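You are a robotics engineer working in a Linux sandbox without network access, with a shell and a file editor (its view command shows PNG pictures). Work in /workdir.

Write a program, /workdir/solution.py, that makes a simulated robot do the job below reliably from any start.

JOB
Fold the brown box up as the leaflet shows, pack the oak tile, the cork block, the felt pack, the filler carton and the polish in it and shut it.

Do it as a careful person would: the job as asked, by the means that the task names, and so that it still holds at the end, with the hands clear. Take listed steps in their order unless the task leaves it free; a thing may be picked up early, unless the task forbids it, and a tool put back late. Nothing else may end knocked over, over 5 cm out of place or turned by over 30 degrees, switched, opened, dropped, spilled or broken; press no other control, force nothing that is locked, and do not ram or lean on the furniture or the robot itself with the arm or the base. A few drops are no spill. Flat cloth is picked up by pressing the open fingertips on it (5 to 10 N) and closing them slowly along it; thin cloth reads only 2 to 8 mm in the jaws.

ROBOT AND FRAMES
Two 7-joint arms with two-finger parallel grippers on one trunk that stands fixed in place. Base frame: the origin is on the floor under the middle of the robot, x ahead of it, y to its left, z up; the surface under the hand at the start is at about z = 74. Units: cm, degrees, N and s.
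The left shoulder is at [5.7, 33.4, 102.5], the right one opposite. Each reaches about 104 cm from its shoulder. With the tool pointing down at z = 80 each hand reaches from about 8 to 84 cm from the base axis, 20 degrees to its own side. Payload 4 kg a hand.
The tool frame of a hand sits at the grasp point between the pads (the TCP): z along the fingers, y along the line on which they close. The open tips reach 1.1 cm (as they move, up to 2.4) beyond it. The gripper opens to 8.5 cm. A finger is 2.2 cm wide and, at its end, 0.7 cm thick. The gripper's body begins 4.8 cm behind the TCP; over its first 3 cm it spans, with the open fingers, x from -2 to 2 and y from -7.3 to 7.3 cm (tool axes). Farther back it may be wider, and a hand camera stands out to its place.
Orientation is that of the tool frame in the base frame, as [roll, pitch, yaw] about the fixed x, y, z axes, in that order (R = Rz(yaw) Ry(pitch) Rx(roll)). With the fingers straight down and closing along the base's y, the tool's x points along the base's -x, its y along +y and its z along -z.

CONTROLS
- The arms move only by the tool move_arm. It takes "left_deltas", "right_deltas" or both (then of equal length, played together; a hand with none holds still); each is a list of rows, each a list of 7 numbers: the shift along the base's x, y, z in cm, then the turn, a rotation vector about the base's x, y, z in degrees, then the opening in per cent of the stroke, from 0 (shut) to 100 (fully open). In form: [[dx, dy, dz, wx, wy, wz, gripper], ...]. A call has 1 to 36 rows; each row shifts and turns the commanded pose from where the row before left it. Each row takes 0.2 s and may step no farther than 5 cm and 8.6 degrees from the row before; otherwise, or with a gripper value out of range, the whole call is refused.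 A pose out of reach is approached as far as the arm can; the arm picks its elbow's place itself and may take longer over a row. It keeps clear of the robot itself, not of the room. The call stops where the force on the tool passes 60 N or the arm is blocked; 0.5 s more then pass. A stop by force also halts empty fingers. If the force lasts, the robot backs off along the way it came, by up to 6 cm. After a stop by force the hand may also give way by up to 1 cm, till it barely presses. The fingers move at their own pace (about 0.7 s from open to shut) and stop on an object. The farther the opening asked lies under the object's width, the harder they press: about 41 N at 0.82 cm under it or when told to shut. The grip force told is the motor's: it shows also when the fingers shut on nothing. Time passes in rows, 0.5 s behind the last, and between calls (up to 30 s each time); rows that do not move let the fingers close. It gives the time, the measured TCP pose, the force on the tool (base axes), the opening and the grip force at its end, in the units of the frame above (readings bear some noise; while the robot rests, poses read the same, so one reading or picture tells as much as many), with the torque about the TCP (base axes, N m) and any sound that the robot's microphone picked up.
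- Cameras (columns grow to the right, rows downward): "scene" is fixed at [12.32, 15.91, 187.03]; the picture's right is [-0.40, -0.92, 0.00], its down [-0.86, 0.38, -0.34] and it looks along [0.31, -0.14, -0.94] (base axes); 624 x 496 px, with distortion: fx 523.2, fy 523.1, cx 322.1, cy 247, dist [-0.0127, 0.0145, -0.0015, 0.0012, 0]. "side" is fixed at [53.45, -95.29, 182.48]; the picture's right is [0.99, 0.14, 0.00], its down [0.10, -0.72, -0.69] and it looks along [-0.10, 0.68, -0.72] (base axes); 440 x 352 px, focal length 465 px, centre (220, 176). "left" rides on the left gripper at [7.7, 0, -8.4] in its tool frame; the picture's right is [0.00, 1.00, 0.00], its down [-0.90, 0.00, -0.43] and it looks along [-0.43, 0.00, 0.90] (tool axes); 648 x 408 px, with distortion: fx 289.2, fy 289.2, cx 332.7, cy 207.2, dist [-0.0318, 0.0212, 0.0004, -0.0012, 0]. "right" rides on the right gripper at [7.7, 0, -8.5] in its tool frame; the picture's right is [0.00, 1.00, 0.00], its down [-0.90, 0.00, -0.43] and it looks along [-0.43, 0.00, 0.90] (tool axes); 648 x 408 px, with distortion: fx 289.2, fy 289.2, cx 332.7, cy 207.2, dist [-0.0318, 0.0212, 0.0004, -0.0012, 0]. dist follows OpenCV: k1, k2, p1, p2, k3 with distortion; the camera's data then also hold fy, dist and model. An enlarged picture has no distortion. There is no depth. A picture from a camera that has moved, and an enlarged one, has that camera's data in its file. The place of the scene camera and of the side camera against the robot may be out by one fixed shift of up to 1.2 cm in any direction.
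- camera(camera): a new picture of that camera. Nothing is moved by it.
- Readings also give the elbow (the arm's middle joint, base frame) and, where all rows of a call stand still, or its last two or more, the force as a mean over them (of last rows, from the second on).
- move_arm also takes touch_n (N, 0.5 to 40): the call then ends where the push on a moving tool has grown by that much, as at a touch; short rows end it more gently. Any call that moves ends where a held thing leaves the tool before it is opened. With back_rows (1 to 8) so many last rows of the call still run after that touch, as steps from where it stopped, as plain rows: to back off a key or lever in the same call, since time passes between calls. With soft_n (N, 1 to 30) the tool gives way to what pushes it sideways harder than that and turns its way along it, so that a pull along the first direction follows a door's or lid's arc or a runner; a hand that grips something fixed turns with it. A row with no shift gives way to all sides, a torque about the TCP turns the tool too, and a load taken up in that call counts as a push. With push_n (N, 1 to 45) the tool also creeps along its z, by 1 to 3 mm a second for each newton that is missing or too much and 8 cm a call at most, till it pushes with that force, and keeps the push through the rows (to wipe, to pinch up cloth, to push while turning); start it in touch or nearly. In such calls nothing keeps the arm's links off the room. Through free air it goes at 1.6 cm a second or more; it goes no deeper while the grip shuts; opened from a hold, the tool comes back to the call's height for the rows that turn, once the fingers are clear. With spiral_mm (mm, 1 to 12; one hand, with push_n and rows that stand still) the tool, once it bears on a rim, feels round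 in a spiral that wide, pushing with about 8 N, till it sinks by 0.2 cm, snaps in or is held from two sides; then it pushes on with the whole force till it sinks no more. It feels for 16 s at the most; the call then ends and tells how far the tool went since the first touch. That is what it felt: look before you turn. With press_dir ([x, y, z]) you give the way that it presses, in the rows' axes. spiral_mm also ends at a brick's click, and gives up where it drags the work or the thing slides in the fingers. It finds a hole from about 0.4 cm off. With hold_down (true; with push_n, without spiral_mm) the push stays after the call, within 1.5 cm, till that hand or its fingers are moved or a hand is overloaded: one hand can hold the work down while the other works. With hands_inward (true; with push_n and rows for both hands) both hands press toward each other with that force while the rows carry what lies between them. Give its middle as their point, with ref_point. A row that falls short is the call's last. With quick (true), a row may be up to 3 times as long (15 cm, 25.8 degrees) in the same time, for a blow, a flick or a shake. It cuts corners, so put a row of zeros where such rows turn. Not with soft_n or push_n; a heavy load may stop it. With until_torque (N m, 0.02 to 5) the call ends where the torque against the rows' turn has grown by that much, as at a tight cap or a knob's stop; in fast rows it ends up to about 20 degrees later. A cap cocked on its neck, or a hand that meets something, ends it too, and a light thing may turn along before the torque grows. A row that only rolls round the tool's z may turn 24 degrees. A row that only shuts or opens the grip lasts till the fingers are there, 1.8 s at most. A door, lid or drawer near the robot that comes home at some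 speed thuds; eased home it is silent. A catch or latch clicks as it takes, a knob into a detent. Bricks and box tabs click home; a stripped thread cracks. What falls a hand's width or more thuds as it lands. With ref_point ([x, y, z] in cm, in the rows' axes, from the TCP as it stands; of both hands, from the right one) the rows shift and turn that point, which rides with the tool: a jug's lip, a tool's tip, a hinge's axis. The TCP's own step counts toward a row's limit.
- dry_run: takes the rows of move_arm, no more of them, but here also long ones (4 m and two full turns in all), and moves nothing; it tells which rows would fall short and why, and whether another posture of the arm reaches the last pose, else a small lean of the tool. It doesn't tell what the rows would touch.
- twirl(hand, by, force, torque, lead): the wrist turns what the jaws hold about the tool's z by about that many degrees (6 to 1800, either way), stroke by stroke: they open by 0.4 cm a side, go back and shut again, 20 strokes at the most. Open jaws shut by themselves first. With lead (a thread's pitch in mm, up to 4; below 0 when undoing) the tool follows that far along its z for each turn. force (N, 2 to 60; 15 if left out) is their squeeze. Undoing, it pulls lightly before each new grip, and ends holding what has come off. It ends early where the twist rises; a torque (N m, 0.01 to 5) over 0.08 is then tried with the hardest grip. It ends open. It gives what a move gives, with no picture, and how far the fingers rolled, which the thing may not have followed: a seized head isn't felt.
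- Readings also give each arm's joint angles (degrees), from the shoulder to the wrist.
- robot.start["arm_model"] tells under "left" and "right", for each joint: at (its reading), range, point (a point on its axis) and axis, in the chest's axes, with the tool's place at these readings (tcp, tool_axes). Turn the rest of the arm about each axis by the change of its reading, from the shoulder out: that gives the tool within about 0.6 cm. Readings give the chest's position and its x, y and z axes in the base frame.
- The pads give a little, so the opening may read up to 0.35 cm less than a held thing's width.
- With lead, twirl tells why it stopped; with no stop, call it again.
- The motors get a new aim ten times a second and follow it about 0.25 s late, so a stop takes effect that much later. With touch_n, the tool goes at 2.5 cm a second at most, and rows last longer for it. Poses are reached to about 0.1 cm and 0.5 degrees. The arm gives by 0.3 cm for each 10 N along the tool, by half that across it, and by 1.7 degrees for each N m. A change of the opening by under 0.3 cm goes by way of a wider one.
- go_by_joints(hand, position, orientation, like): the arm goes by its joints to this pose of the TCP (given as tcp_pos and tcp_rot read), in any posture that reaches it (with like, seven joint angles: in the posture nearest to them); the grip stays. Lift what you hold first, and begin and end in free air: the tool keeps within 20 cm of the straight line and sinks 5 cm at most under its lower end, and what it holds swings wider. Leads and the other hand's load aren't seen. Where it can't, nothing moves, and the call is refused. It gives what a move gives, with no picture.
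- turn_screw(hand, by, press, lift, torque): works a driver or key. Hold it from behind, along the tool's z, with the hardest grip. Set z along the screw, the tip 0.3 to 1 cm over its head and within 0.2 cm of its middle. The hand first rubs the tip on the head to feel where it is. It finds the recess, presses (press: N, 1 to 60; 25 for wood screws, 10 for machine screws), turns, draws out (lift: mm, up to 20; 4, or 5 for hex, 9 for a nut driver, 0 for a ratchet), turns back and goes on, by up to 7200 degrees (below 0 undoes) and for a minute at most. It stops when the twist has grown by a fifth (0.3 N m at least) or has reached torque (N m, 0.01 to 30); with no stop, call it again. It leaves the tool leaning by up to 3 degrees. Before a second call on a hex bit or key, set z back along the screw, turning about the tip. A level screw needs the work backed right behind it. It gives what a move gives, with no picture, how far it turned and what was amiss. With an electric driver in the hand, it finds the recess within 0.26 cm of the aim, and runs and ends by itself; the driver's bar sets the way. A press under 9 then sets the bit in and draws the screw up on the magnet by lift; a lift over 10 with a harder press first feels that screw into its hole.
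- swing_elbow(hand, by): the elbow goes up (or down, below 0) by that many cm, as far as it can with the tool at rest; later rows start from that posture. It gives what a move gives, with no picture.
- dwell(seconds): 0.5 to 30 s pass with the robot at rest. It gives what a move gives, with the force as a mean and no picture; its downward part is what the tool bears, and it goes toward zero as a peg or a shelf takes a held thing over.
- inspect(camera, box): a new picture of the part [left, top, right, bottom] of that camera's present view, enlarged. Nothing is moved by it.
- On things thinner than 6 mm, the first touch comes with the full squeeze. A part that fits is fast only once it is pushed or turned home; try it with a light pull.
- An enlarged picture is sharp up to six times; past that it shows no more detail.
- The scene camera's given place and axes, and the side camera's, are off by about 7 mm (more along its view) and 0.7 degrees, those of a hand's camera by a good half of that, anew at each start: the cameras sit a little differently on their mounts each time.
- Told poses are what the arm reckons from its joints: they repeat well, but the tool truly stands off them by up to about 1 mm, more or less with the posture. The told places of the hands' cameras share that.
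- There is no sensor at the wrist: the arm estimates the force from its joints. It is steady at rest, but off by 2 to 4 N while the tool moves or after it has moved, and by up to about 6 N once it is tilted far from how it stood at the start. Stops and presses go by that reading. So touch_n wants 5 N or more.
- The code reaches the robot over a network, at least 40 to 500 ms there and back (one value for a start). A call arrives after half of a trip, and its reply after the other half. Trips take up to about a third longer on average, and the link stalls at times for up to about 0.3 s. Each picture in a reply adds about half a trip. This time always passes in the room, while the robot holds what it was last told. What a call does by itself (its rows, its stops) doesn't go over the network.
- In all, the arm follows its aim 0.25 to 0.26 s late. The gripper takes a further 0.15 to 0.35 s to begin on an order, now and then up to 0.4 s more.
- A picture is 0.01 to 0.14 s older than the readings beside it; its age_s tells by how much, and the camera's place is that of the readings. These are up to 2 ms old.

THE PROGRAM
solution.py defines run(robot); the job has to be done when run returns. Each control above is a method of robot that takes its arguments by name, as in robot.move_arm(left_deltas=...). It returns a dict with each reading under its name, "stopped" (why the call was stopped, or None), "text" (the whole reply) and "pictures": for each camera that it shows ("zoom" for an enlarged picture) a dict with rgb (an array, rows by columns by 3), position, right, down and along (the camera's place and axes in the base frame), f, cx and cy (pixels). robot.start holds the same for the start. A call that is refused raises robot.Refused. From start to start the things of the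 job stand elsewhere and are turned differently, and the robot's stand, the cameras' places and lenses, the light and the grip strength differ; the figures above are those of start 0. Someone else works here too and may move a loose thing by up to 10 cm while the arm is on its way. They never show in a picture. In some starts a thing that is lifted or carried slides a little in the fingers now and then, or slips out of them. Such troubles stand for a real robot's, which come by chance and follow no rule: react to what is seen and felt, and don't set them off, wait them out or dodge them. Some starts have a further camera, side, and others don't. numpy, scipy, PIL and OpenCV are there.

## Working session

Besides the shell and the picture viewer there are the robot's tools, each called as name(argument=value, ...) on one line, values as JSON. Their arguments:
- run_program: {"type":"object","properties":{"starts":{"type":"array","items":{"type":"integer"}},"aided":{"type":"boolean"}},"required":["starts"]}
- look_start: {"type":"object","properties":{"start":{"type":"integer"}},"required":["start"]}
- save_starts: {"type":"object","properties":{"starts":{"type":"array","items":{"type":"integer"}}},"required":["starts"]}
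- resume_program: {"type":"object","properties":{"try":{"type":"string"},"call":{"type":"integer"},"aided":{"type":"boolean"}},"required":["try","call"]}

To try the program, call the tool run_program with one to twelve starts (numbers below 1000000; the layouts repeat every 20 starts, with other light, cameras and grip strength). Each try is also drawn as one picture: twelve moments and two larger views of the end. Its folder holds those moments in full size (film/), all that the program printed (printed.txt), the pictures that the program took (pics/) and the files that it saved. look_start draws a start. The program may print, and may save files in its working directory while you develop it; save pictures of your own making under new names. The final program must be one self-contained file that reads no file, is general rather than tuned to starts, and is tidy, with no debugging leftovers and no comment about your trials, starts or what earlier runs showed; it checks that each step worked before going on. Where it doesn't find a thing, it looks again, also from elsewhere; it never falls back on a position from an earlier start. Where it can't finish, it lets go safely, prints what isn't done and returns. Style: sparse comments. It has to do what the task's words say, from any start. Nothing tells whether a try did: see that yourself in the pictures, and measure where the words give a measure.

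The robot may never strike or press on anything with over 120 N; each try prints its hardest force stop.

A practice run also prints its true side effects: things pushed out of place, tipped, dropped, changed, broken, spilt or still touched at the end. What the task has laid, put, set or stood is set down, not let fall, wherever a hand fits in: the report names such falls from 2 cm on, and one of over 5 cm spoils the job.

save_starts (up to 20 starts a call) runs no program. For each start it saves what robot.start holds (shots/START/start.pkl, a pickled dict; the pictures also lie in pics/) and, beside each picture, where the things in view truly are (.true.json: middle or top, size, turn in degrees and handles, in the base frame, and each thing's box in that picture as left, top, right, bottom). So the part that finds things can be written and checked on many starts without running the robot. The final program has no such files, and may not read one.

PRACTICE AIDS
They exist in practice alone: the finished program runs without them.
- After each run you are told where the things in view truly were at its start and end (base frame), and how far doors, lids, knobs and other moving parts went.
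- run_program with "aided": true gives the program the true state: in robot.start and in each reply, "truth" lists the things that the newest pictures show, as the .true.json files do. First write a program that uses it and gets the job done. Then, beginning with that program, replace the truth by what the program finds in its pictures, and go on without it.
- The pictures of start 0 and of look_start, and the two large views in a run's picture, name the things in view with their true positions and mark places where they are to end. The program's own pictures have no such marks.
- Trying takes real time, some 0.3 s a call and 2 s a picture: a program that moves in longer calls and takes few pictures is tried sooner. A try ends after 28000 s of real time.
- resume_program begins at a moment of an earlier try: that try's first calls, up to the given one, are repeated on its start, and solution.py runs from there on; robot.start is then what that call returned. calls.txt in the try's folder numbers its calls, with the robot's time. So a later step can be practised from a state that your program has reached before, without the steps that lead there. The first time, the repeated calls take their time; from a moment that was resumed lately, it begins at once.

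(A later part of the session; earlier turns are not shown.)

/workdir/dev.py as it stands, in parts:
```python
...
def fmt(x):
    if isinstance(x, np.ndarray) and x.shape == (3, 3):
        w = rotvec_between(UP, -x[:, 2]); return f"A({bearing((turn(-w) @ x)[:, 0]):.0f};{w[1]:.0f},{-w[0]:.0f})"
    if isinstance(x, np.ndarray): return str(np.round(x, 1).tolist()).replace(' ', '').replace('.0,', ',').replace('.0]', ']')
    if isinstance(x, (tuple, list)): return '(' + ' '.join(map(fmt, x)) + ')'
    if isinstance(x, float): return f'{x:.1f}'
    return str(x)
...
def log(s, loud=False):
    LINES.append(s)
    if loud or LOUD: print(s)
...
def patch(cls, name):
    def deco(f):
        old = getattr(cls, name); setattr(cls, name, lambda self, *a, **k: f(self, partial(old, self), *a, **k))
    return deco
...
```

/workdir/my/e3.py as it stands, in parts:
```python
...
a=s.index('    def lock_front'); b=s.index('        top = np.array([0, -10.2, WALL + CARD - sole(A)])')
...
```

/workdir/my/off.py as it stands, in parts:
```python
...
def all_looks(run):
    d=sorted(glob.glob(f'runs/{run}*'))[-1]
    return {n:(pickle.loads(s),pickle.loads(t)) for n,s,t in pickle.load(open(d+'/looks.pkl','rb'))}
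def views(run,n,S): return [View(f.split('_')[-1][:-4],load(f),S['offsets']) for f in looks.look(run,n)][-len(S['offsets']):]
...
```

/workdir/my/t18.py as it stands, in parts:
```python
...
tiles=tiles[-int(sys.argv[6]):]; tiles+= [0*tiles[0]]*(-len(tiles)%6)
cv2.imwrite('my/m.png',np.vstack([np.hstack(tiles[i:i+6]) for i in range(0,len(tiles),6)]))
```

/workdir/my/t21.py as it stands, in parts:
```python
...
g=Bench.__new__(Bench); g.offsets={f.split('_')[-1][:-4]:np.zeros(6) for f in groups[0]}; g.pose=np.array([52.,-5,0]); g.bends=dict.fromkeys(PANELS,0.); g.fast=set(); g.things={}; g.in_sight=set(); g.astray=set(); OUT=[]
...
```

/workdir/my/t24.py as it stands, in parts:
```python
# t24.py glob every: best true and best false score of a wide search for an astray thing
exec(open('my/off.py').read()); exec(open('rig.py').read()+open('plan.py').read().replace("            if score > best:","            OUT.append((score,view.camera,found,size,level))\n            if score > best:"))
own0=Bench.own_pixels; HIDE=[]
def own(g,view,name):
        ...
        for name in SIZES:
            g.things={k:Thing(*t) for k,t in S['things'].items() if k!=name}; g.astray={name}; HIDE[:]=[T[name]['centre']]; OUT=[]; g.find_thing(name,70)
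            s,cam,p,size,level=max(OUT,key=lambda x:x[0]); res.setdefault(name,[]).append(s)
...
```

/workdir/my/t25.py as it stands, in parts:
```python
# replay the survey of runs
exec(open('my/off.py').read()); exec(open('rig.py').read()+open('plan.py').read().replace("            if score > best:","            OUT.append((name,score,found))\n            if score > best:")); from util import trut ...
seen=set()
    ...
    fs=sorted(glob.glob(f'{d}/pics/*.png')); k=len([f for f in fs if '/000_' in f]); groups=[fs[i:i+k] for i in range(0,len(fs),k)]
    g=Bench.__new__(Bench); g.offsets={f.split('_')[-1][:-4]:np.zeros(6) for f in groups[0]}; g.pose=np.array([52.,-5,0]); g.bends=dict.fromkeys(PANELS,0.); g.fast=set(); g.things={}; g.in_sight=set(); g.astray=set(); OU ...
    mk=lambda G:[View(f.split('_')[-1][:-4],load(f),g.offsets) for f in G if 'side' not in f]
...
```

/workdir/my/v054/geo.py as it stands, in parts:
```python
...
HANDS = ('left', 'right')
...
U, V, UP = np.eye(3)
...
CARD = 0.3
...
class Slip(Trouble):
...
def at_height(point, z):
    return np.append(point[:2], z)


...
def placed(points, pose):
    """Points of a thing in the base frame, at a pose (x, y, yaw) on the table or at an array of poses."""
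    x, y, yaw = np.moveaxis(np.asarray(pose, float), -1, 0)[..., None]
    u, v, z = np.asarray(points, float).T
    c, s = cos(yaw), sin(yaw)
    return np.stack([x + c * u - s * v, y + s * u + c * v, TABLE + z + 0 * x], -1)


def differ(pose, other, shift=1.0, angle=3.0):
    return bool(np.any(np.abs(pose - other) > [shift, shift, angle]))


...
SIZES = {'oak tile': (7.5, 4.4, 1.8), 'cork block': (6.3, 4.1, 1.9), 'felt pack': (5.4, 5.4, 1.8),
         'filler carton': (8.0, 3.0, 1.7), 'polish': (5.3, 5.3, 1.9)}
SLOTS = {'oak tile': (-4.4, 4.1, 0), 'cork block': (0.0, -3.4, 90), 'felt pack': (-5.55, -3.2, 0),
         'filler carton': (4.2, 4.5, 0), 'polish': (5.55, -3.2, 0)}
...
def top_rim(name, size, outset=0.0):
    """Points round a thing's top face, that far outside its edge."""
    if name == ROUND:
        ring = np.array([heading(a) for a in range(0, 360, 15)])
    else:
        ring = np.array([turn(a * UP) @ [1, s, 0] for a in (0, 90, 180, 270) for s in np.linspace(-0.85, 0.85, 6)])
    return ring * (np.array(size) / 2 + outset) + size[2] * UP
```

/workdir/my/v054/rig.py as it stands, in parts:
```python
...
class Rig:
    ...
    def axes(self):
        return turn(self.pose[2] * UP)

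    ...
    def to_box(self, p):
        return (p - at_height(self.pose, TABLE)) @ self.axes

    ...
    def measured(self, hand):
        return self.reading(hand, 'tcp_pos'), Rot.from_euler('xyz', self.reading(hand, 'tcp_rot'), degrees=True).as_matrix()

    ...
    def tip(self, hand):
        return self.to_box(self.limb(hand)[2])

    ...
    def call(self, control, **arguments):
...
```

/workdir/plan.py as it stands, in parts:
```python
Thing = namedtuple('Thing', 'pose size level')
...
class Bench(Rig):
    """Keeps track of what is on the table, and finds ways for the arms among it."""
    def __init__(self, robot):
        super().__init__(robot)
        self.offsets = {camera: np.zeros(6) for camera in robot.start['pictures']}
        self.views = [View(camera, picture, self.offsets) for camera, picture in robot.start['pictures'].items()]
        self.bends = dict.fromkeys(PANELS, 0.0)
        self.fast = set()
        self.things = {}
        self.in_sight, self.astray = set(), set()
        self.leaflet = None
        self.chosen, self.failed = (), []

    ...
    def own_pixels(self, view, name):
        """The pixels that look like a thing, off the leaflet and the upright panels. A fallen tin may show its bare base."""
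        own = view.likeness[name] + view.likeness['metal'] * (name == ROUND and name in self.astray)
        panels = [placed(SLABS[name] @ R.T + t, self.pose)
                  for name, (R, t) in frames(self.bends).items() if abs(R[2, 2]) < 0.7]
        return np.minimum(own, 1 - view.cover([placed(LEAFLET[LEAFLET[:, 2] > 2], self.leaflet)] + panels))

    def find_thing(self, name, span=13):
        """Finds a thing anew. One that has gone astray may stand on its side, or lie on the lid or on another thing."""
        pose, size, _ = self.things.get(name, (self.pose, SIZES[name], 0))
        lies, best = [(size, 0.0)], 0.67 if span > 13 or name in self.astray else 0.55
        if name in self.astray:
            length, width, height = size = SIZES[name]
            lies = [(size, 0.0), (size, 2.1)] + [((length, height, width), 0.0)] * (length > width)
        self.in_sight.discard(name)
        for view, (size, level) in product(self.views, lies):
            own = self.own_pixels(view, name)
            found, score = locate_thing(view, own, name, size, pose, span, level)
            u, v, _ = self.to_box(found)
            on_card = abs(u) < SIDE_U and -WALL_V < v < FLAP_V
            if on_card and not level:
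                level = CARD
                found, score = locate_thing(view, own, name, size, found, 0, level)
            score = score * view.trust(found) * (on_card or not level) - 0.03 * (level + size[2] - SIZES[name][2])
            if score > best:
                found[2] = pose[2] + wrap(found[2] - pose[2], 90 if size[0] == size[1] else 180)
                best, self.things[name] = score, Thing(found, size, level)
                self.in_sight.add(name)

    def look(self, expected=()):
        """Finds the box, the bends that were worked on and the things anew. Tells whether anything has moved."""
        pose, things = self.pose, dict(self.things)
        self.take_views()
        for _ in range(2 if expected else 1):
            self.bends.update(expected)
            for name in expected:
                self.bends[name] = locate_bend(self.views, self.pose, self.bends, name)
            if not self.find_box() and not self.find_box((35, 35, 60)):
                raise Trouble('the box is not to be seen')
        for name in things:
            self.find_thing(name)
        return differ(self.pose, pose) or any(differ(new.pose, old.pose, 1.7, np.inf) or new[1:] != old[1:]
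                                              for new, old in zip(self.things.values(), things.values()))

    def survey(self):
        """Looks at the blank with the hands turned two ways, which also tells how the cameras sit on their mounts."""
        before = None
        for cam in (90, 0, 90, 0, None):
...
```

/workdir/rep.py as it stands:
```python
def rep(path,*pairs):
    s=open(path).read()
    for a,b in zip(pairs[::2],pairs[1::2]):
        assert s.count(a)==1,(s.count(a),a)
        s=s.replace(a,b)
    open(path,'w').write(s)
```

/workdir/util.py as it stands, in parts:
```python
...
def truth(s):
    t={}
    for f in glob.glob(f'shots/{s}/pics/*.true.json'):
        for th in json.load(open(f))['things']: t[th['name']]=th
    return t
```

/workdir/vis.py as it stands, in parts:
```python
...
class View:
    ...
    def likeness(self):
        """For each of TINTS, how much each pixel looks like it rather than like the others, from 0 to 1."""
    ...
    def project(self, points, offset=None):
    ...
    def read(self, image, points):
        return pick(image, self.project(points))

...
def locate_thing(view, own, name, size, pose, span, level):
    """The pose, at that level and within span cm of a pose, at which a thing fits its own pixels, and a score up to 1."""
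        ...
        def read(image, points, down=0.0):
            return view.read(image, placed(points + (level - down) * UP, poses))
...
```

```bash
cd /workdir && for d in shots/* runs/*; do [ -f $d/pics/000_scene.png ] && [ ! -f $d/pics/000_side.png ] && echo -n "$d "; done; cat > my/e65.py <<'E'
from rep import rep
rep('plan.py',
"        self.in_sight, self.astray = set(), set()\n","        self.in_sight, self.astray, self.never_seen = set(), set(), set(SIZES)\n",
"                self.in_sight.add(name)\n","                self.in_sight.add(name)\n                self.never_seen.discard(name)\n",
"""            self.find_thing(name)
        return differ(self.pose, pose) or any(differ(new.pose, old.pose, 1.7, np.inf) or new[1:] != old[1:]
                                              for new, old in zip(self.things.values(), things.values()))
""","""            self.find_thing(name)
        for name in sorted(self.never_seen):
            self.find_thing(name, 70)
        return differ(self.pose, pose) or len(self.things) > len(things) or any(
            differ(new.pose, old.pose, 1.7, np.inf) or new[1:] != old[1:]
            for new, old in zip(self.things.values(), things.values()))
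""")
E
PYTHONPATH=. python3 my/e65.py; python3 my/t17.py . 'runs/054_start46' 2 2>&1 | cut -c1-200 | tail -3; sed -i 's/g.astray=set();/g.astray=set(); g.never_seen=set();/' my/t17.py my/t21.py my/t25.py; sed -i 's/g.astray={name};/g.astray={name}; g.never_seen=set();/' my/t14.py my/t24.py;  python3 my/t17.py . 'runs/054_start46' 2 2>&1 | cut -c1-200; sh fall.sh 200 2
cat > my/extra_random.py <<'E'
_init = Bench.__init__
def init(g, robot):
    robot.start = dict(robot.start, pictures={c: p for c, p in robot.start['pictures'].items() if c != 'side'}); _init(g, robot)
    RNG[:] = [np.random.default_rng(int(np.asarray(robot.start['pictures']['scene']['rgb'], int).sum()) if robot.start['pictures'] else 0)]
Bench.__init__ = init
RNG, CARRY, DROPPED = [], [], set()
@patch(Job, 'put_in')
def _(g, old, name, size, work, helper):
    far = np.linalg.norm((g.tip(work.hand) - work.poses[2][0])[:2])
    CARRY[:] = [name, work.hand, min(far, 30) * RNG[0].uniform(0, 1), work.poses[2][0]]
    try: return old(name, size, work, helper)
    finally: CARRY.clear()
@patch(Rig, 'call')
def _(g, old, control, **a):
    if CARRY and CARRY[0] not in DROPPED and control == 'move_arm' and CARRY[1] + '_deltas' in a:
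        name, hand, left, goal = CARRY; rows = np.array(a[hand + '_deltas'])
        near = np.linalg.norm((g.tip(hand) + np.cumsum(rows[:, :3], 0) @ g.axes - goal)[:, :2], axis=1) < left + 1
        if near.any():
            k = max(0, near.argmax() - 2); rows[k:, 6] = np.minimum(100, rows[k:, 6] + 20); a[hand + '_deltas'] = rows.tolist()
            old(control, **{key: v[:k + 3] if key.endswith('deltas') else v for key, v in a.items()})
            g.aim.update({h: g.measured(h) for h in HANDS}); DROPPED.add(name)
            old('dwell', seconds=2); old('camera', camera='scene'); old('camera', camera=hand); t = g.robot.truth[name]
            log(f"DROP #{g.robot.n} {name[:4]} {fmt(g.to_box(t['centre']))} tilt {t['tilt']:.0f}", True)
            raise Slip('x')
    return old(control, **a)
@patch(Job, 'check_packing')
def _(g, old):
    old(); log('PACKED ' + ' '.join(fmt(g.to_box(g.robot.truth[n]['centre']) - at_height(SLOTS[n], 0)) for n in SIZES), True)
E
cp my/extra_random.py extra.py; python3 mk.py 99
```

```text
    ~~~~~~~~~~~~^^^^^^
  File "<string>", line 699, in find_thing
AttributeError: 'Bench' object has no attribute 'never_seen'
('cork block', False) 4 unseen 0 med 0.25 p95 0.4
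('cork block', True) 5 unseen 0 med 0.3 p95 0.44
('felt pack', False) 5 unseen 1 med 0.05 p95 0.07
('felt pack', True) 3 unseen 0 med 0.08 p95 0.79
('filler carton', False) 7 unseen 2 med 0.11 p95 0.33
('filler carton', True) 2 unseen 0 med 0.24 p95 0.27
('oak tile', False) 2 unseen 0 med 0.07 p95 0.08
('oak tile', True) 6 unseen 0 med 0.13 p95 0.35
('polish', False) 8 unseen 1 med 0.15 p95 0.31

     20 DONE
4 5 LEAF 0.4
5 0 BIGJOINT 86
```

run_program(starts=[64,67,1011,1018], aided=true)

```text
start 64: the program ran to its end; ended at 789 s after 404 calls; force stops 0; side effects: kit sander was dropped, not set down; cork block was let fall 7 cm into its place; picture: runs/058_start64/film.png
truly, at the start (base frame, cm): brown box middle [55.8, -6.0, 74.1], turned -26.0 degrees; oak tile middle [43.6, 18.3, 74.9], turned 84.0 degrees; brown box inside top [55.9, -5.9, 74.3], turned -26.0 degrees; cork block middle [53.4, 37.4, 74.9], turned 115.0 degrees; felt pack middle [45.6, -49.2, 74.9], turned -32.0 degrees; filler carton middle [54.7, -48.2, 74.8], turned -94.0 degrees; polish middle [43.9, -38.6, 74.9], turned 126.0 degrees; brown box left back ear middle [50.2, 11.2, 74.1], turned to 0.0 degrees (shut 90.0, open 0.0); brown box back wall middle [61.6, 5.8, 74.1], turned to -0.0 degrees (shut 90.0, open 0.0); brown box left side middle [44.5, -0.5, 74.1], turned to 0.0 degrees (shut 90.0, open 0.0); brown box left lid wing middle [56.8, 22.5, 74.1], turned to 0.0 degrees (shut 90.0, open 0.0); brown box lid middle [67.1, 17.1, 74.1], turned to 0.0 degrees (shut 90.0, open 0.0); brown box right back ear middle [72.9, 0.2, 74.1], turned to 0.0 degrees (shut 90.0, open 0.0); brown box right lid wing middle [77.7, 12.3, 74.1], turned to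 0.0 degrees (shut 90.0, open 0.0); brown box right side middle [67.2, -11.6, 74.1], turned to 0.0 degrees (shut 90.0, open 0.0); brown box right front ear middle [61.3, -23.5, 74.1], turned to -0.0 degrees (shut 90.0, open 0.0)
truly, at the end (base frame, cm): brown box middle [55.7, -6.1, 74.1], turned -25.0 degrees; oak tile middle [53.6, -0.7, 75.2], turned 64.0 degrees; brown box inside top [55.7, -6.0, 74.3], turned -25.0 degrees; cork block middle [61.2, -0.8, 75.3], turned -108.0 degrees; felt pack middle [45.6, -49.2, 74.9], turned -32.0 degrees; filler carton middle [54.7, -48.2, 74.8], turned -94.0 degrees; polish middle [43.9, -38.6, 74.9], turned 126.0 degrees; brown box lid flap middle [70.1, 24.2, 88.2], turned to 33.7 degrees (shut 90.0, open 0.0); brown box lid middle [65.9, 15.4, 81.5], turned to -1.6 degrees (shut 90.0, open 0.0); brown box right lid wing middle [74.2, 10.7, 83.4], turned to 94.3 degrees (shut 90.0, open 0.0); brown box left lid wing middle [56.9, 18.9, 83.4], turned to 91.8 degrees (shut 90.0, open 0.0); brown box wall top middle [51.2, -15.5, 79.1], turned to 89.5 degrees (shut 90.0, open 0.0); brown box right front ear middle [57.7, -18.5, 76.5], turned to 89.6 degrees (shut 90.0, open 0.0); brown box front wall middle [51.1, -15.8, 76.6], turned to 89.4 degrees (shut 90.0, open 0.0); brown box inner wall middle [51.4, -15.1, 76.7], turned to 89.7 degrees (shut 90.0, open 0.0); brown box left front ear middle [44.8, -12.4, 76.5], turned to 89.6 degrees (shut 90.0, open 0.0)
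truly, parts that move: brown box left back ear turns from 90 (shut) to 0 (open) degrees: 0 at the start, -75.8 to 164.6 on the way, 93.2 at the end; brown box back wall turns from 90 (shut) to 0 (open) degrees: -0 at the start, -0.2 to 90.6 on the way, 30.4 at the end; brown box left side turns from 90 (shut) to 0 (open) degrees: 0 at the start, 0 to 160 on the way, 91.5 at the end; brown box left lid wing turns from 90 (shut) to 0 (open) degrees: 0 at the start, 0 to 155.5 on the way, 91.8 at the end; brown box lid turns from 90 (shut) to 0 (open) degrees: 0 at the start, -1.6 to 0.2 on the way, -1.6 at the end; brown box right back ear turns from 90 (shut) to 0 (open) degrees: 0 at the start, -76.2 to 159 on the way, 89.8 at the end; brown box right lid wing turns from 90 (shut) to 0 (open) degrees: 0 at the start, 0 to 159.5 on the way, 94.3 at the end; brown box right side turns from 90 (shut) to 0 (open) degrees: 0 at the start, 0 to 160.2 on the way, 91.5 at the end
DROP #211 oak  [-17.3,13.3,0.9] tilt 0
Could not pack the oak tile: x
Could not pack the oak tile: it has slipped from the fingers
DROP #277 cork [2.8,7.1,1.3] tilt 179
Could not pack the cork block: x
Could not pack the cork block: the fingers have met something on their way down
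Could not pack the cork block: it is not squarely and alone between the fingers
Could not pack the cork block: it is not squarely and alone between the fingers
Could not pack the cork block: it is not to be seen
FAILED pack the cork block

start 67: the program ran to its end; ended at 829 s after 441 calls; force stops 0; side effects: kit sander was dropped, not set down; cork block was let fall 6 cm into its place; picture: runs/058_start67/film.png
truly, at the start (base frame, cm): brown box middle [42.2, 1.1, 74.1], turned 11.0 degrees; oak tile middle [40.7, 58.7, 74.9], turned -40.0 degrees; brown box inside top [42.1, 1.3, 74.3], turned 11.0 degrees; cork block middle [36.5, 48.5, 74.9], turned -25.0 degrees; felt pack middle [36.1, -34.7, 74.9], turned 145.0 degrees; filler carton middle [50.4, -32.4, 74.8], turned 16.0 degrees; polish middle [26.5, -22.9, 74.9], turned 68.0 degrees; brown box right lid wing middle [48.4, 28.9, 74.1], turned to 0.0 degrees (shut 90.0, open 0.0); brown box right back ear middle [51.9, 16.4, 74.1], turned to 0.0 degrees (shut 90.0, open 0.0); brown box lid middle [37.1, 26.3, 74.1], turned to 0.0 degrees (shut 90.0, open 0.0); brown box back wall middle [39.6, 14.0, 74.1], turned to -0.0 degrees (shut 90.0, open 0.0); brown box inner wall middle [45.8, -17.2, 74.1], turned to 0.0 degrees (shut 90.0, open 0.0); brown box wall top middle [45.3, -14.5, 74.1], turned to -0.0 degrees (shut 90.0, open 0.0); brown box front wall middle [44.7, -11.8, 74.1], turned to -0.0 degrees (shut 90.0, open 0.0); brown box right front ear middle [57.1, -9.4, 74.1], turned to -0.0 degrees (shut 90.0, open 0.0); brown box lid flap middle [34.7, 38.2, 74.1], turned to 0.0 degrees (shut 90.0, open 0.0)
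truly, at the end (base frame, cm): brown box middle [41.6, 0.4, 74.1], turned 11.0 degrees; oak tile middle [35.8, 3.4, 75.2], turned -77.0 degrees; brown box inside top [41.6, 0.6, 74.3], turned 11.0 degrees; cork block middle [40.7, 8.0, 75.4], turned -75.0 degrees; felt pack middle [36.1, -34.7, 74.9], turned 145.0 degrees; filler carton middle [50.4, -32.4, 74.8], turned 16.0 degrees; polish middle [26.5, -22.9, 74.9], turned 68.0 degrees; brown box lid flap middle [35.1, 34.1, 87.1], turned to 32.7 degrees (shut 90.0, open 0.0); brown box right back ear middle [46.9, 11.9, 76.6], turned to 91.3 degrees (shut 90.0, open 0.0); brown box back wall middle [39.2, 13.0, 75.3], turned to 27.5 degrees (shut 90.0, open 0.0); brown box left back ear middle [32.4, 9.0, 76.6], turned to 93.8 degrees (shut 90.0, open 0.0); brown box right side middle [51.6, 2.3, 76.6], turned to 90.3 degrees (shut 90.0, open 0.0); brown box left side middle [31.7, -1.5, 76.6], turned to 90.5 degrees (shut 90.0, open 0.0); brown box lid middle [37.0, 24.1, 80.9], turned to -1.3 degrees (shut 90.0, open 0.0); brown box left lid wing middle [27.7, 21.7, 82.8], turned to 92.7 degrees (shut 90.0, open 0.0); brown box right lid wing middle [46.6, 25.4, 82.8], turned to 93.1 degrees (shut 90.0, open 0.0)
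truly, parts that move: brown box right lid wing turns from 90 (shut) to 0 (open) degrees: 0 at the start, 0 to 157.4 on the way, 93.1 at the end; brown box right back ear turns from 90 (shut) to 0 (open) degrees: 0 at the start, -76.5 to 162.2 on the way, 91.3 at the end; brown box lid turns from 90 (shut) to 0 (open) degrees: 0 at the start, -1.3 to 0.2 on the way, -1.3 at the end; brown box back wall turns from 90 (shut) to 0 (open) degrees: -0 at the start, -0.2 to 90.6 on the way, 27.5 at the end; brown box inner wall turns from 90 (shut) to 0 (open) degrees: 0 at the start, -1.6 to 109.5 on the way, 86.4 at the end; brown box wall top turns from 90 (shut) to 0 (open) degrees: -0 at the start, -0 to 98.4 on the way, 92.8 at the end; brown box front wall turns from 90 (shut) to 0 (open) degrees: -0 at the start, -0 to 90.7 on the way, 89.4 at the end; brown box right front ear turns from 90 (shut) to 0 (open) degrees: -0 at the start, -76.6 to 163.4 on the way, 89.6 at the end
DROP #219 oak  [0.3,19.7,1.2] tilt 0
Could not pack the oak tile: x
Could not pack the oak tile: it has slipped from the fingers
DROP #286 cork [1,7.8,1.5] tilt 4
Could not pack the cork block: x
Could not pack the cork block: it is not squarely and alone between the fingers
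Could not pack the cork block: it has slipped from the fingers
Could not pack the cork block: the fingers have met something on their way down
Could not pack the cork block: it is not squarely and alone between the fingers
FAILED pack the cork block

start 1011: the program ran to its end; ended at 644 s after 349 calls; force stops 0; side effects: kit sander was dropped, not set down; cork block was let fall 13 cm into its place; picture: runs/058_start1011/film.png
truly, at the start (base frame, cm): brown box middle [47.3, -21.2, 74.1], turned -8.0 degrees; oak tile middle [50.3, 31.3, 74.9], turned -173.0 degrees; brown box inside top [47.3, -21.0, 74.3], turned -8.0 degrees; cork block middle [40.2, 22.6, 74.9], turned 80.0 degrees; felt pack middle [41.7, -47.0, 74.9], turned -8.0 degrees; filler carton middle [48.3, -59.8, 74.8], turned -14.0 degrees; polish middle [32.1, -49.6, 74.9], turned 131.0 degrees; brown box left back ear middle [36.7, -6.4, 74.1], turned to 0.0 degrees (shut 90.0, open 0.0); brown box left lid wing middle [39.6, 6.3, 74.1], turned to 0.0 degrees (shut 90.0, open 0.0); brown box back wall middle [49.2, -8.2, 74.1], turned to -0.0 degrees (shut 90.0, open 0.0); brown box lid middle [51.0, 4.3, 74.1], turned to 0.0 degrees (shut 90.0, open 0.0); brown box inner wall middle [44.5, -39.6, 74.1], turned to 0.0 degrees (shut 90.0, open 0.0); brown box left side middle [34.8, -19.3, 74.1], turned to 0.0 degrees (shut 90.0, open 0.0); brown box wall top middle [44.9, -36.9, 74.1], turned to 0.0 degrees (shut 90.0, open 0.0); brown box front wall middle [45.3, -34.2, 74.1], turned to -0.0 degrees (shut 90.0, open 0.0); brown box right front ear middle [57.8, -36.1, 74.1], turned to -0.0 degrees (shut 90.0, open 0.0)
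truly, at the end (base frame, cm): brown box middle [49.2, -20.9, 74.1], turned -4.0 degrees; oak tile middle [45.2, -16.5, 75.2], turned -95.0 degrees; brown box inside top [49.2, -20.7, 74.3], turned -4.0 degrees; cork block middle [43.3, -0.9, 75.3], turned 86.0 degrees; felt pack middle [41.7, -47.0, 74.9], turned -8.0 degrees; filler carton middle [48.3, -59.8, 74.8], turned -14.0 degrees; polish middle [32.1, -49.6, 74.9], turned 131.0 degrees; brown box left back ear middle [42.6, -10.1, 76.6], turned to 91.9 degrees (shut 90.0, open 0.0); brown box left lid wing middle [41.5, 5.8, 76.1], turned to 90.2 degrees (shut 90.0, open 0.0); brown box back wall middle [50.2, -7.8, 74.2], turned to 0.4 degrees (shut 90.0, open 0.0); brown box lid middle [51.2, 4.8, 74.2], turned to -0.5 degrees (shut 90.0, open 0.0); brown box right back ear middle [57.3, -11.3, 76.6], turned to 92.3 degrees (shut 90.0, open 0.0); brown box left side middle [39.1, -20.1, 76.6], turned to 90.5 degrees (shut 90.0, open 0.0); brown box right lid wing middle [60.7, 4.4, 76.1], turned to 94.0 degrees (shut 90.0, open 0.0); brown box lid flap middle [52.0, 16.6, 75.2], turned to 32.6 degrees (shut 90.0, open 0.0); brown box left front ear middle [41.2, -30.7, 76.6], turned to 89.6 degrees (shut 90.0, open 0.0)
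truly, parts that move: brown box left back ear turns from 90 (shut) to 0 (open) degrees: 0 at the start, -75.9 to 162.6 on the way, 91.9 at the end; brown box left lid wing turns from 90 (shut) to 0 (open) degrees: 0 at the start, 0 to 157.1 on the way, 90.2 at the end; brown box back wall turns from 90 (shut) to 0 (open) degrees: -0 at the start, -0.2 to 90.6 on the way, 0.4 at the end; brown box lid turns from 90 (shut) to 0 (open) degrees: 0 at the start, -2.9 to 0.2 on the way, -0.5 at the end; brown box inner wall turns from 90 (shut) to 0 (open) degrees: 0 at the start, -0.8 to 109.7 on the way, 84.4 at the end; brown box left side turns from 90 (shut) to 0 (open) degrees: 0 at the start, 0 to 160.1 on the way, 90.5 at the end; brown box wall top turns from 90 (shut) to 0 (open) degrees: 0 at the start, 0 to 98.4 on the way, 94.7 at the end; brown box front wall turns from 90 (shut) to 0 (open) degrees: -0 at the start, -0 to 90.8 on the way, 89.5 at the end
DROP #209 oak  [-4.8,37.9,0.9] tilt 0
Could not pack the oak tile: x
DROP #258 cork [-6.8,18.6,4.8] tilt 22
Could not pack the cork block: x
Could not pack the cork block: it is no longer there
Could not pack the cork block: the fingers have met something on their way down
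Could not pack the cork block: it is not squarely and alone between the fingers
Could not pack the cork block: it is not squarely and alone between the fingers
FAILED pack the cork block

start 1018: the program ran to its end; ended at 839 s after 475 calls; force stops 0; side effects: none; picture: runs/058_start1018/film.png
truly, at the start (base frame, cm): brown box middle [50.8, -4.1, 74.1], turned -24.0 degrees; oak tile middle [68.5, 42.4, 74.9], turned 149.0 degrees; brown box inside top [50.8, -4.0, 74.3], turned -24.0 degrees; cork block middle [43.5, 34.0, 74.9], turned -166.0 degrees; felt pack middle [51.0, -31.4, 74.9], turned 17.0 degrees; filler carton middle [58.5, -52.2, 74.8], turned -74.0 degrees; polish middle [41.4, -30.8, 74.9], turned -164.0 degrees; brown box back wall middle [56.0, 7.9, 74.1], turned to -0.0 degrees (shut 90.0, open 0.0); brown box left back ear middle [44.4, 12.9, 74.1], turned to 0.0 degrees (shut 90.0, open 0.0); brown box right front ear middle [57.0, -21.3, 74.1], turned to -0.0 degrees (shut 90.0, open 0.0); brown box lid middle [61.0, 19.4, 74.1], turned to 0.0 degrees (shut 90.0, open 0.0); brown box left lid wing middle [50.5, 24.4, 74.1], turned to 0.0 degrees (shut 90.0, open 0.0); brown box inner wall middle [43.3, -21.2, 74.1], turned to 0.0 degrees (shut 90.0, open 0.0); brown box right back ear middle [67.5, 2.8, 74.1], turned to 0.0 degrees (shut 90.0, open 0.0); brown box left side middle [39.2, 0.9, 74.1], turned to 0.0 degrees (shut 90.0, open 0.0); brown box wall top middle [44.4, -18.7, 74.1], turned to 0.0 degrees (shut 90.0, open 0.0)
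truly, at the end (base frame, cm): brown box middle [50.4, -5.3, 74.1], turned -23.0 degrees; oak tile middle [47.6, 0.4, 75.2], turned 67.0 degrees; brown box inside top [50.5, -5.1, 74.3], turned -23.0 degrees; cork block middle [48.7, -8.8, 75.2], turned 66.0 degrees; felt pack middle [44.1, -6.1, 75.2], turned 156.0 degrees; filler carton middle [55.9, -2.7, 75.1], turned 157.0 degrees; polish middle [54.3, -10.4, 75.2], turned -77.0 degrees; brown box wall top middle [46.3, -14.8, 79.1], turned to 87.5 degrees (shut 90.0, open 0.0); brown box lid flap middle [46.6, -14.0, 77.0], turned to 86.9 degrees (shut 90.0, open 0.0); brown box inner wall middle [46.5, -14.4, 76.7], turned to 91.7 degrees (shut 90.0, open 0.0); brown box front wall middle [46.2, -15.1, 76.6], turned to 89.4 degrees (shut 90.0, open 0.0); brown box lid middle [50.7, -4.6, 79.0], turned to 92.7 degrees (shut 90.0, open 0.0); brown box left front ear middle [39.7, -11.9, 76.6], turned to 89.6 degrees (shut 90.0, open 0.0); brown box right front ear middle [52.9, -17.6, 76.6], turned to 89.6 degrees (shut 90.0, open 0.0); brown box back wall middle [54.6, 4.6, 76.6], turned to 87.4 degrees (shut 90.0, open 0.0); brown box left back ear middle [47.7, 7.1, 76.6], turned to 89.5 degrees (shut 90.0, open 0.0)
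truly, parts that move: brown box back wall turns from 90 (shut) to 0 (open) degrees: -0 at the start, -0.2 to 90.6 on the way, 87.4 at the end; brown box left back ear turns from 90 (shut) to 0 (open) degrees: 0 at the start, -73.6 to 163.7 on the way, 89.5 at the end; brown box right front ear turns from 90 (shut) to 0 (open) degrees: -0 at the start, -77.2 to 164.5 on the way, 89.6 at the end; brown box lid turns from 90 (shut) to 0 (open) degrees: 0 at the start, -2.3 to 92.7 on the way, 92.7 at the end; brown box left lid wing turns from 90 (shut) to 0 (open) degrees: 0 at the start, 0 to 154.6 on the way, 90.5 at the end; brown box inner wall turns from 90 (shut) to 0 (open) degrees: 0 at the start, -0.8 to 109.7 on the way, 91.7 at the end; brown box right back ear turns from 90 (shut) to 0 (open) degrees: 0 at the start, -77.2 to 163.5 on the way, 89.5 at the end; brown box left side turns from 90 (shut) to 0 (open) degrees: 0 at the start, 0 to 159.4 on the way, 90.5 at the end
DROP #215 oak  [-3.7,32.2,1.2] tilt 0
Could not pack the oak tile: x
DROP #264 cork [-14.7,20.3,0.9] tilt 0
Could not pack the cork block: x
DROP #320 felt [3.8,-13.8,0.9] tilt 0
Could not pack the felt pack: x
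DROP #362 fill [17.3,-21.3,0.8] tilt 0
Could not pack the filler carton: x
DROP #407 poli [5.1,-18.7,0.9] tilt 180
Could not pack the polish: x
PACKED [-0.2,-0.1,1.2] [0.1,-0.6,1.2] [0.3,-0.1,1.2] [0,-0,1.1] [0.3,0.1,1.2]
DONE #475 t838 cpu148
```

```bash
cd /workdir; for s in 64 67; do echo "#### $s"; awk '/^DROP.*cork/,0' runs/058_start$s/log.txt | grep -v "travel\|elbow\|let_go\| rise " | sed 's/ + [lr] c.*//; s/ [A-Za-z]*=[-0-9/]*//g' | cut -c1-130 | head -42; done; grep -B3 "left the tool" runs/058_start6[47]/log.txt | grep -v elbow | cut -c1-150 | head -12
```

```text
#### 64
DROP #277 cork [2.8,7.1,1.3] tilt 179
TROUBLE #277 x
 look #282 err[-0.1,0.1,-0.6]
 plan l c5 [0,22,18]A(-90;-0,-0) sw32
 look #287 err[-0,0,-0.4] no-fel no-fil
 plan l c4 [-6,44,18]A(-90;-0,-0) sw32
 look #291 err[-0,0.1,-0.5]
 plan l c5 [-6,34,18]A(0;-0,-0) sw32
 look #297 err[0,-0,-0.4] no-fil
 plan r c21 [3.3,3.9,6.8]A(-61;4,-8) sw32
 plan r c21 [3.3,3.9,6.8]A(-61;4,-8) sw32
 look #302 err[-0.1,0,-0.5] cor[-0.9,-1.9,0.3] no-fil no-pol
 #303 t608 pick_up r:[2.7,5,3.3] F[0,0,-1] w3.08/0 
STOP #304 stopped in row 5 (right hand): the force on the tool changed by as much as was asked; the commanded pose now lies on the
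 #304 t610 pick_up r:[2.8,5,2.3] F[-0,-1,2] w3.08/0 
TROUBLE #304 the fingers have met something on their way down
 look #310 err[-0,0,-0.4] fil[-0,-0.9,-0.4] no-pol
 plan l c8 [-6,22,18]A(-90;-0,-0) sw32
 look #315 err[-0,0,-0.4] fil[-0,-0.9,-0.4] no-fel no-fil
 plan l c10 [-6,44,18]A(-90;-0,-0) sw32
 look #319 err[-0,0.1,-0.5]
 plan l c5 [-6,34,18]A(0;-0,-0) sw32
 look #325 err[0,0,-0.4] no-fil
 plan l c35 [2.9,3.3,6.8]A(-67;4,-8) sw32
 plan r c0 [2.9,3.3,8.4]A(0;-0,-0) sw32
 MOVED #330 err[-0,-0.1,-0.3] cor[0.9,-0.8,0.3] no-pol
 plan l c2 [3.8,6.9,8.2]A(-82;-0,-0) sw32
 look #336 err[-0,0.1,-0.4] cor[-0.2,-0.9,-0.7]
 #337 t670 pick_up l:[3,6.2,4.8] F[0,-0,-2] w6.36/0 
 #338 t672 pick_up l:[3,6.3,2.2] F[-1,0,-1] w6.36/0 
 #339 t674 pick_up l:[3,6.2,2.3] F[-1,0,-1] w3.45/0 
 #340 t676 pick_up l:[3,6.2,2.3] F[-1,0,-1] w6.36/0 
TROUBLE #340 it is not squarely and alone between the fingers
 look #346 err[-0,0.1,-0.5]
 plan l c8 [-6,22,18]A(-90;-0,-0) sw32
 look #350 err[-0,0,-0.4] no-fel no-fil
 plan l c10 [-6,44,18]A(-90;-0,-0) sw32
 look #354 err[-0,0.1,-0.5]
 plan l c5 [-6,34,18]A(0;-0,-0) sw32
 look #360 err[0,0,-0.4] no-fil
 plan r c21 [3.4,3.5,6.8]A(125;5,-7) sw32
 plan r c21 [3.4,3.5,6.8]A(125;5,-7) sw32
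#### 67
DROP #286 cork [1,7.8,1.5] tilt 4
TROUBLE #286 x
 look #291 err[-0.1,-0,-0.3]
 plan l c1 [0,22,18]A(-90;-0,-0) sw32
 look #295 err[-0,0,-0.1]
 plan l c1 [0,44,18]A(-90;-0,-0) sw32
 look #300 err[-0.1,-0,-0.2]
 plan l c3 [0,34,18]A(0;-0,-0) sw32
 look #306 err[0,0.1,-0.1]
 plan r c36 [1.8,3.5,6.8]A(-44;6,-6) sw32
 plan r c36 [1.8,3.5,6.8]A(-44;6,-6) sw32
 MOVED #311 err[0,0,-0.1] cor[1,-1.8,10.9] no-fel no-fil
 plan r c50 [1.6,5.8,6.8]A(-68;3,-8) sw32
 MOVED #316 err[0,0,-0.1] cor[1.2,-1.3,0.3] no-fel no-fil
 plan r c12 [1.9,6.3,8.4]A(-79;2,-9) sw32
 look #321 err[0,0,-0.1] cor[0.7,-1.3,-1.7] no-fel no-fil
 #322 t619 pick_up r:[1.5,6.4,5] F[0,0,0] w6.36/0 
 #323 t621 pick_up r:[1.5,6.4,2.4] F[1,0,1] w6.36/0 
 #324 t623 pick_up r:[1.5,6.4,2.4] F[0,-1,1] w3.44/0 
 #325 t625 pick_up r:[1.5,6.4,2.4] F[1,-1,1] w6.36/0 
TROUBLE #325 it is not squarely and alone between the fingers
 look #331 err[0,0,-0.1] no-fel no-fil
 plan l c6 [0,22,18]A(-90;-0,-0) sw32
 look #336 err[-0,0,-0.1]
 plan l c7 [0,44,18]A(-90;-0,-0) sw32
 look #340 err[-0.1,-0,-0.2]
 plan l c3 [0,34,18]A(0;-0,-0) sw32
 look #346 err[0.1,0.1,-0.1]
 plan r c40 [1.7,3.6,7]A(-49;12,-14) sw32
 plan r c40 [1.7,3.6,7]A(-49;12,-14) sw32
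 MOVED #351 err[0,0,-0.1] cor[1.7,-2,16.6] no-fel
 plan r c29 [2.3,5.5,7]A(-62;8,-16) sw32
 MOVED #356 err[0,0,-0.1] oak[0.6,-0.1,-0.5] cor[1.4,-1.6,1.6] no-fel
 plan l c3 [2,5.9,8.4]A(-77;-2,9) sw32
 look #362 err[-0.1,-0,-0.3] cor[0.5,-0.6,0.3]
 #363 t694 pick_up l:[1.4,7.1,4.8] F[0,2,1] w6.29/0 box[0.1,0,0.3,0] 
 #364 t696 pick_up l:[1.5,7.1,2.3] F[-1,-0,1] w6.29/0 
STOP #365 stopped in row 3 (left hand): the held thing left the tool; the commanded pose is now the measured one
 #365 t697 pick_up l:[1.5,7,2.3] F[-2,1,2] w3.40/1 
TROUBLE #365 it has slipped from the fingers
 look #371 err[-0.1,-0,-0.3]
 plan l c7 [0,22,18]A(-90;-0,-0) sw32
runs/058_start64/log.txt- #229 t479 pick_up l:[-17.1,13.3,0] F[1,-1,-1] w6.60/0 
runs/058_start64/log.txt- #230 t481 pick_up l:[-17.1,13.3,0] F[1,-1,-1] w4.39/40 
runs/058_start64/log.txt- #231 t483 rise l:[-17.1,13.3,9] F[-0,0,-1] w3.31/0 
runs/058_start64/log.txt:STOP #232 stopped in row 1 (left hand): the held thing left the tool; the commanded pose is now the measured one
--
runs/058_start67/log.txt- #239 t482 pick_up l:[1.2,18.6,3] F[0,2,1] w6.62/0 box[-1.4,0.3,-7.7,27] 
runs/058_start67/log.txt- #240 t484 pick_up l:[1.3,18.6,0.5] F[1,2,1] w6.62/0 
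runs/058_start67/log.txt- #241 t486 pick_up l:[1.3,18.6,0.5] F[1,2,2] w4.40/25 
runs/058_start67/log.txt:STOP #242 stopped in row 4 (left hand): the held thing left the tool; the commanded pose is now the measured one
--
runs/058_start67/log.txt- look #362 err[-0.1,-0,-0.3] bw=25/28 lid=2/-1 Nw=96/93 Fbe=96/91 cor[0.5,-0.6,0.3]
runs/058_start67/log.txt- #363 t694 pick_up l:[1.4,7.1,4.8] F[0,2,1] w6.29/0 box[0.1,0,0.3,0] 
```

```bash
cd /workdir && cat > my/t26.py <<'E'
# t26.py name run:call... : crops round the true place of a thing, with its own pixels, and its scores
exec(open('my/off.py').read()); exec(open('rig.py').read()+open('plan.py').read().replace("            if score > best:","            OUT.append((score,view.camera,found,size,level))\n            if score > best:"))
name=[n for n in SIZES if n.startswith(sys.argv[1])][0]; cols=[]
for a in sys.argv[2:]:
    run,n=a.split(':'); n=int(n); S,T=all_looks(run)[n]; g=Bench.__new__(Bench); g.__dict__.update(S); g.things={k:Thing(*t) for k,t in S['things'].items() if k!=name}; g.astray={name}; g.never_seen=set(); g.views=views(run,n,S); t=T[name]
    g.take_views=lambda:0; OUT=[]; g.look({'back wall':30}); OUT=[]; g.find_thing(name,70)
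    print(a,'true',g.to_box(t['centre']).round(1),*[f'| {s:.2f} {cam} h{size[2]} {at_height(g.to_box(p),level).round(1)}' for s,cam,p,size,level in sorted(OUT,key=lambda x:-x[0])[:3]])
    for v in g.views:
        p=np.array(t['centre']); u,w=v.project(p); z=(p-v.position)@v.axes[:,2]; r=7*v.focal[0]/z
        if z<1 or not(0<u<v.card.shape[1] and 0<w<v.card.shape[0]): continue
        f=[f for f in looks.look(run,n) if f.endswith(v.camera+'.png')][-1]; M=np.array([[70/r,0,70-u*70/r],[0,70/r,70-w*70/r]])
        a1=cv2.warpAffine(cv2.imread(f),M,(140,140)); cv2.putText(a1,f'{n}{v.camera}',(2,12),0,0.4,(0,0,255))
        a2=cv2.warpAffine(np.uint8(255*np.dstack([v.likeness['table'],v.likeness['card'],g.own_pixels(v,name)]).clip(0,1)),M,(140,140)); cols.append(np.vstack([a1,a2]))
cv2.imwrite('my/m.png',np.hstack(cols[:9]))
E
python3 my/t26.py cork 058_start64:287 058_start64:336 058_start67:295 058_start67:321
```

```text
058_start64:287 true [2.7 7.1 1.3] | 0.49 scene h1.9 [2.7 6.9 0.3] | 0.48 scene h1.9 [2.1 6.9 2.1] | 0.47 scene h4.1 [0.2 6.7 0.3]
058_start64:336 true [2.7 7.1 1.3] | 0.69 left h1.9 [3.  6.3 2.1] | 0.68 left h4.1 [4.  6.1 0.3] | 0.57 scene h4.1 [0.2 6.2 0.3]
058_start67:295 true [1.  7.7 1.5] | 0.62 scene h1.9 [1.1 8.3 0.3] | 0.58 scene h1.9 [0.4 8.2 2.1] | 0.57 left h4.1 [ 1.7 10.8  0.3]
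058_start67:321 true [1.  7.7 1.5] | 0.99 right h1.9 [1.6 6.4 2.1] | 0.91 right h1.9 [1.1 8.  0.3] | 0.88 right h4.1 [0.8 5.9 0.3]
```

View /workdir/my/m.png

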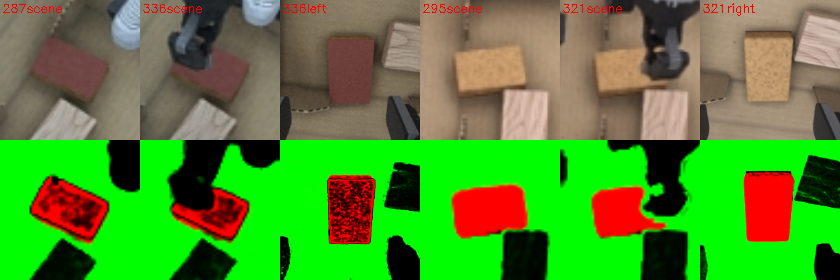

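```bash
cd /workdir && mkdir -p my/v058 && cp geo.py vis.py rig.py plan.py job.py my/v058/ && cat > my/t27.py <<'E'
exec(open('my/off.py').read())
name='cork block'
L=all_looks('058_start64')
for n in (287,302,330,336):
    S,T=L[n]; t=T[name]; pose=np.array(t['centre'][:2]+[t['yaw']])
    for v in views('058_start64',n,S):
        x=v.read(v.tint,placed(top_rim(name,SIZES[name],-1)+CARD*UP,pose)); m=np.median(x,0)
        if m[0]>.15: print(n,v.camera,m.round(2),x.std(0).round(2))
for run,n in (('058_start67',321),('058_start67',362),('058_start64',336)):
    S,T=all_looks(run)[n]; t=T[name]; pose=np.array(t['centre'][:2]+[t['yaw']])
    v=min((v for v in views(run,n,S)),key=lambda v:np.linalg.norm(v.position-t['centre']))
    print(run,n,[(s,round(float(locate_thing(v,v.likeness[name],name,(*s,1.9),pose,0,t['centre'][2]-74.95)[1]),2)) for s in ((6.3,4.1),(6.5,4.1),(6.5,4.2),(6.8,4.2))])
E
python3 my/t27.py; grep -h "^DROP" runs/05[0-2]*/log.txt | cut -c1-100; ls -d runs/05[0-2]*
```

```text
287 scene [ 0.43  0.11 -0.63] [0.01 0.01 0.02]
302 scene [ 0.43  0.11 -0.65] [0.13 0.03 0.11]
302 right [ 0.39  0.11 -0.62] [0.17 0.02 0.22]
330 scene [ 0.42  0.12 -0.64] [0.13 0.03 0.19]
330 right [ 0.4   0.11 -0.62] [0.01 0.01 0.02]
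336 scene [ 0.41  0.12 -0.64] [0.23 0.05 0.25]
336 left [ 0.43  0.12 -0.65] [0.01 0.01 0.03]
058_start67 321 [((6.3, 4.1), 0.9), ((6.5, 4.1), 0.95), ((6.5, 4.2), 0.96), ((6.8, 4.2), 1.0)]
058_start67 362 [((6.3, 4.1), 0.86), ((6.5, 4.1), 0.94), ((6.5, 4.2), 0.95), ((6.8, 4.2), 1.0)]
058_start64 336 [((6.3, 4.1), 0.49), ((6.5, 4.1), 0.52), ((6.5, 4.2), 0.56), ((6.8, 4.2), 0.65)]
DROP oak tile from [10,22,16.7] -> [14.2,25.5,0.9] yaw 20 tilt 180
DROP cork block from [11.1,14,10.3] -> [13.8,16.3,2.1] yaw 150 tilt 90
DROP oak tile from [1,24,15] -> [1.2,23,1.2] yaw 88 tilt 0
DROP cork block from [9.5,22,16.7] -> [3.3,22,3.2] yaw 92 tilt 172
DROP oak tile from [1,24,15] -> [1.2,24.1,1.2] yaw 87 tilt 0
DROP cork block from [9.5,22,16.7] -> [9.3,22.5,7.9] yaw 92 tilt 13
runs/050_start14
runs/051_start14
runs/052_start14
```

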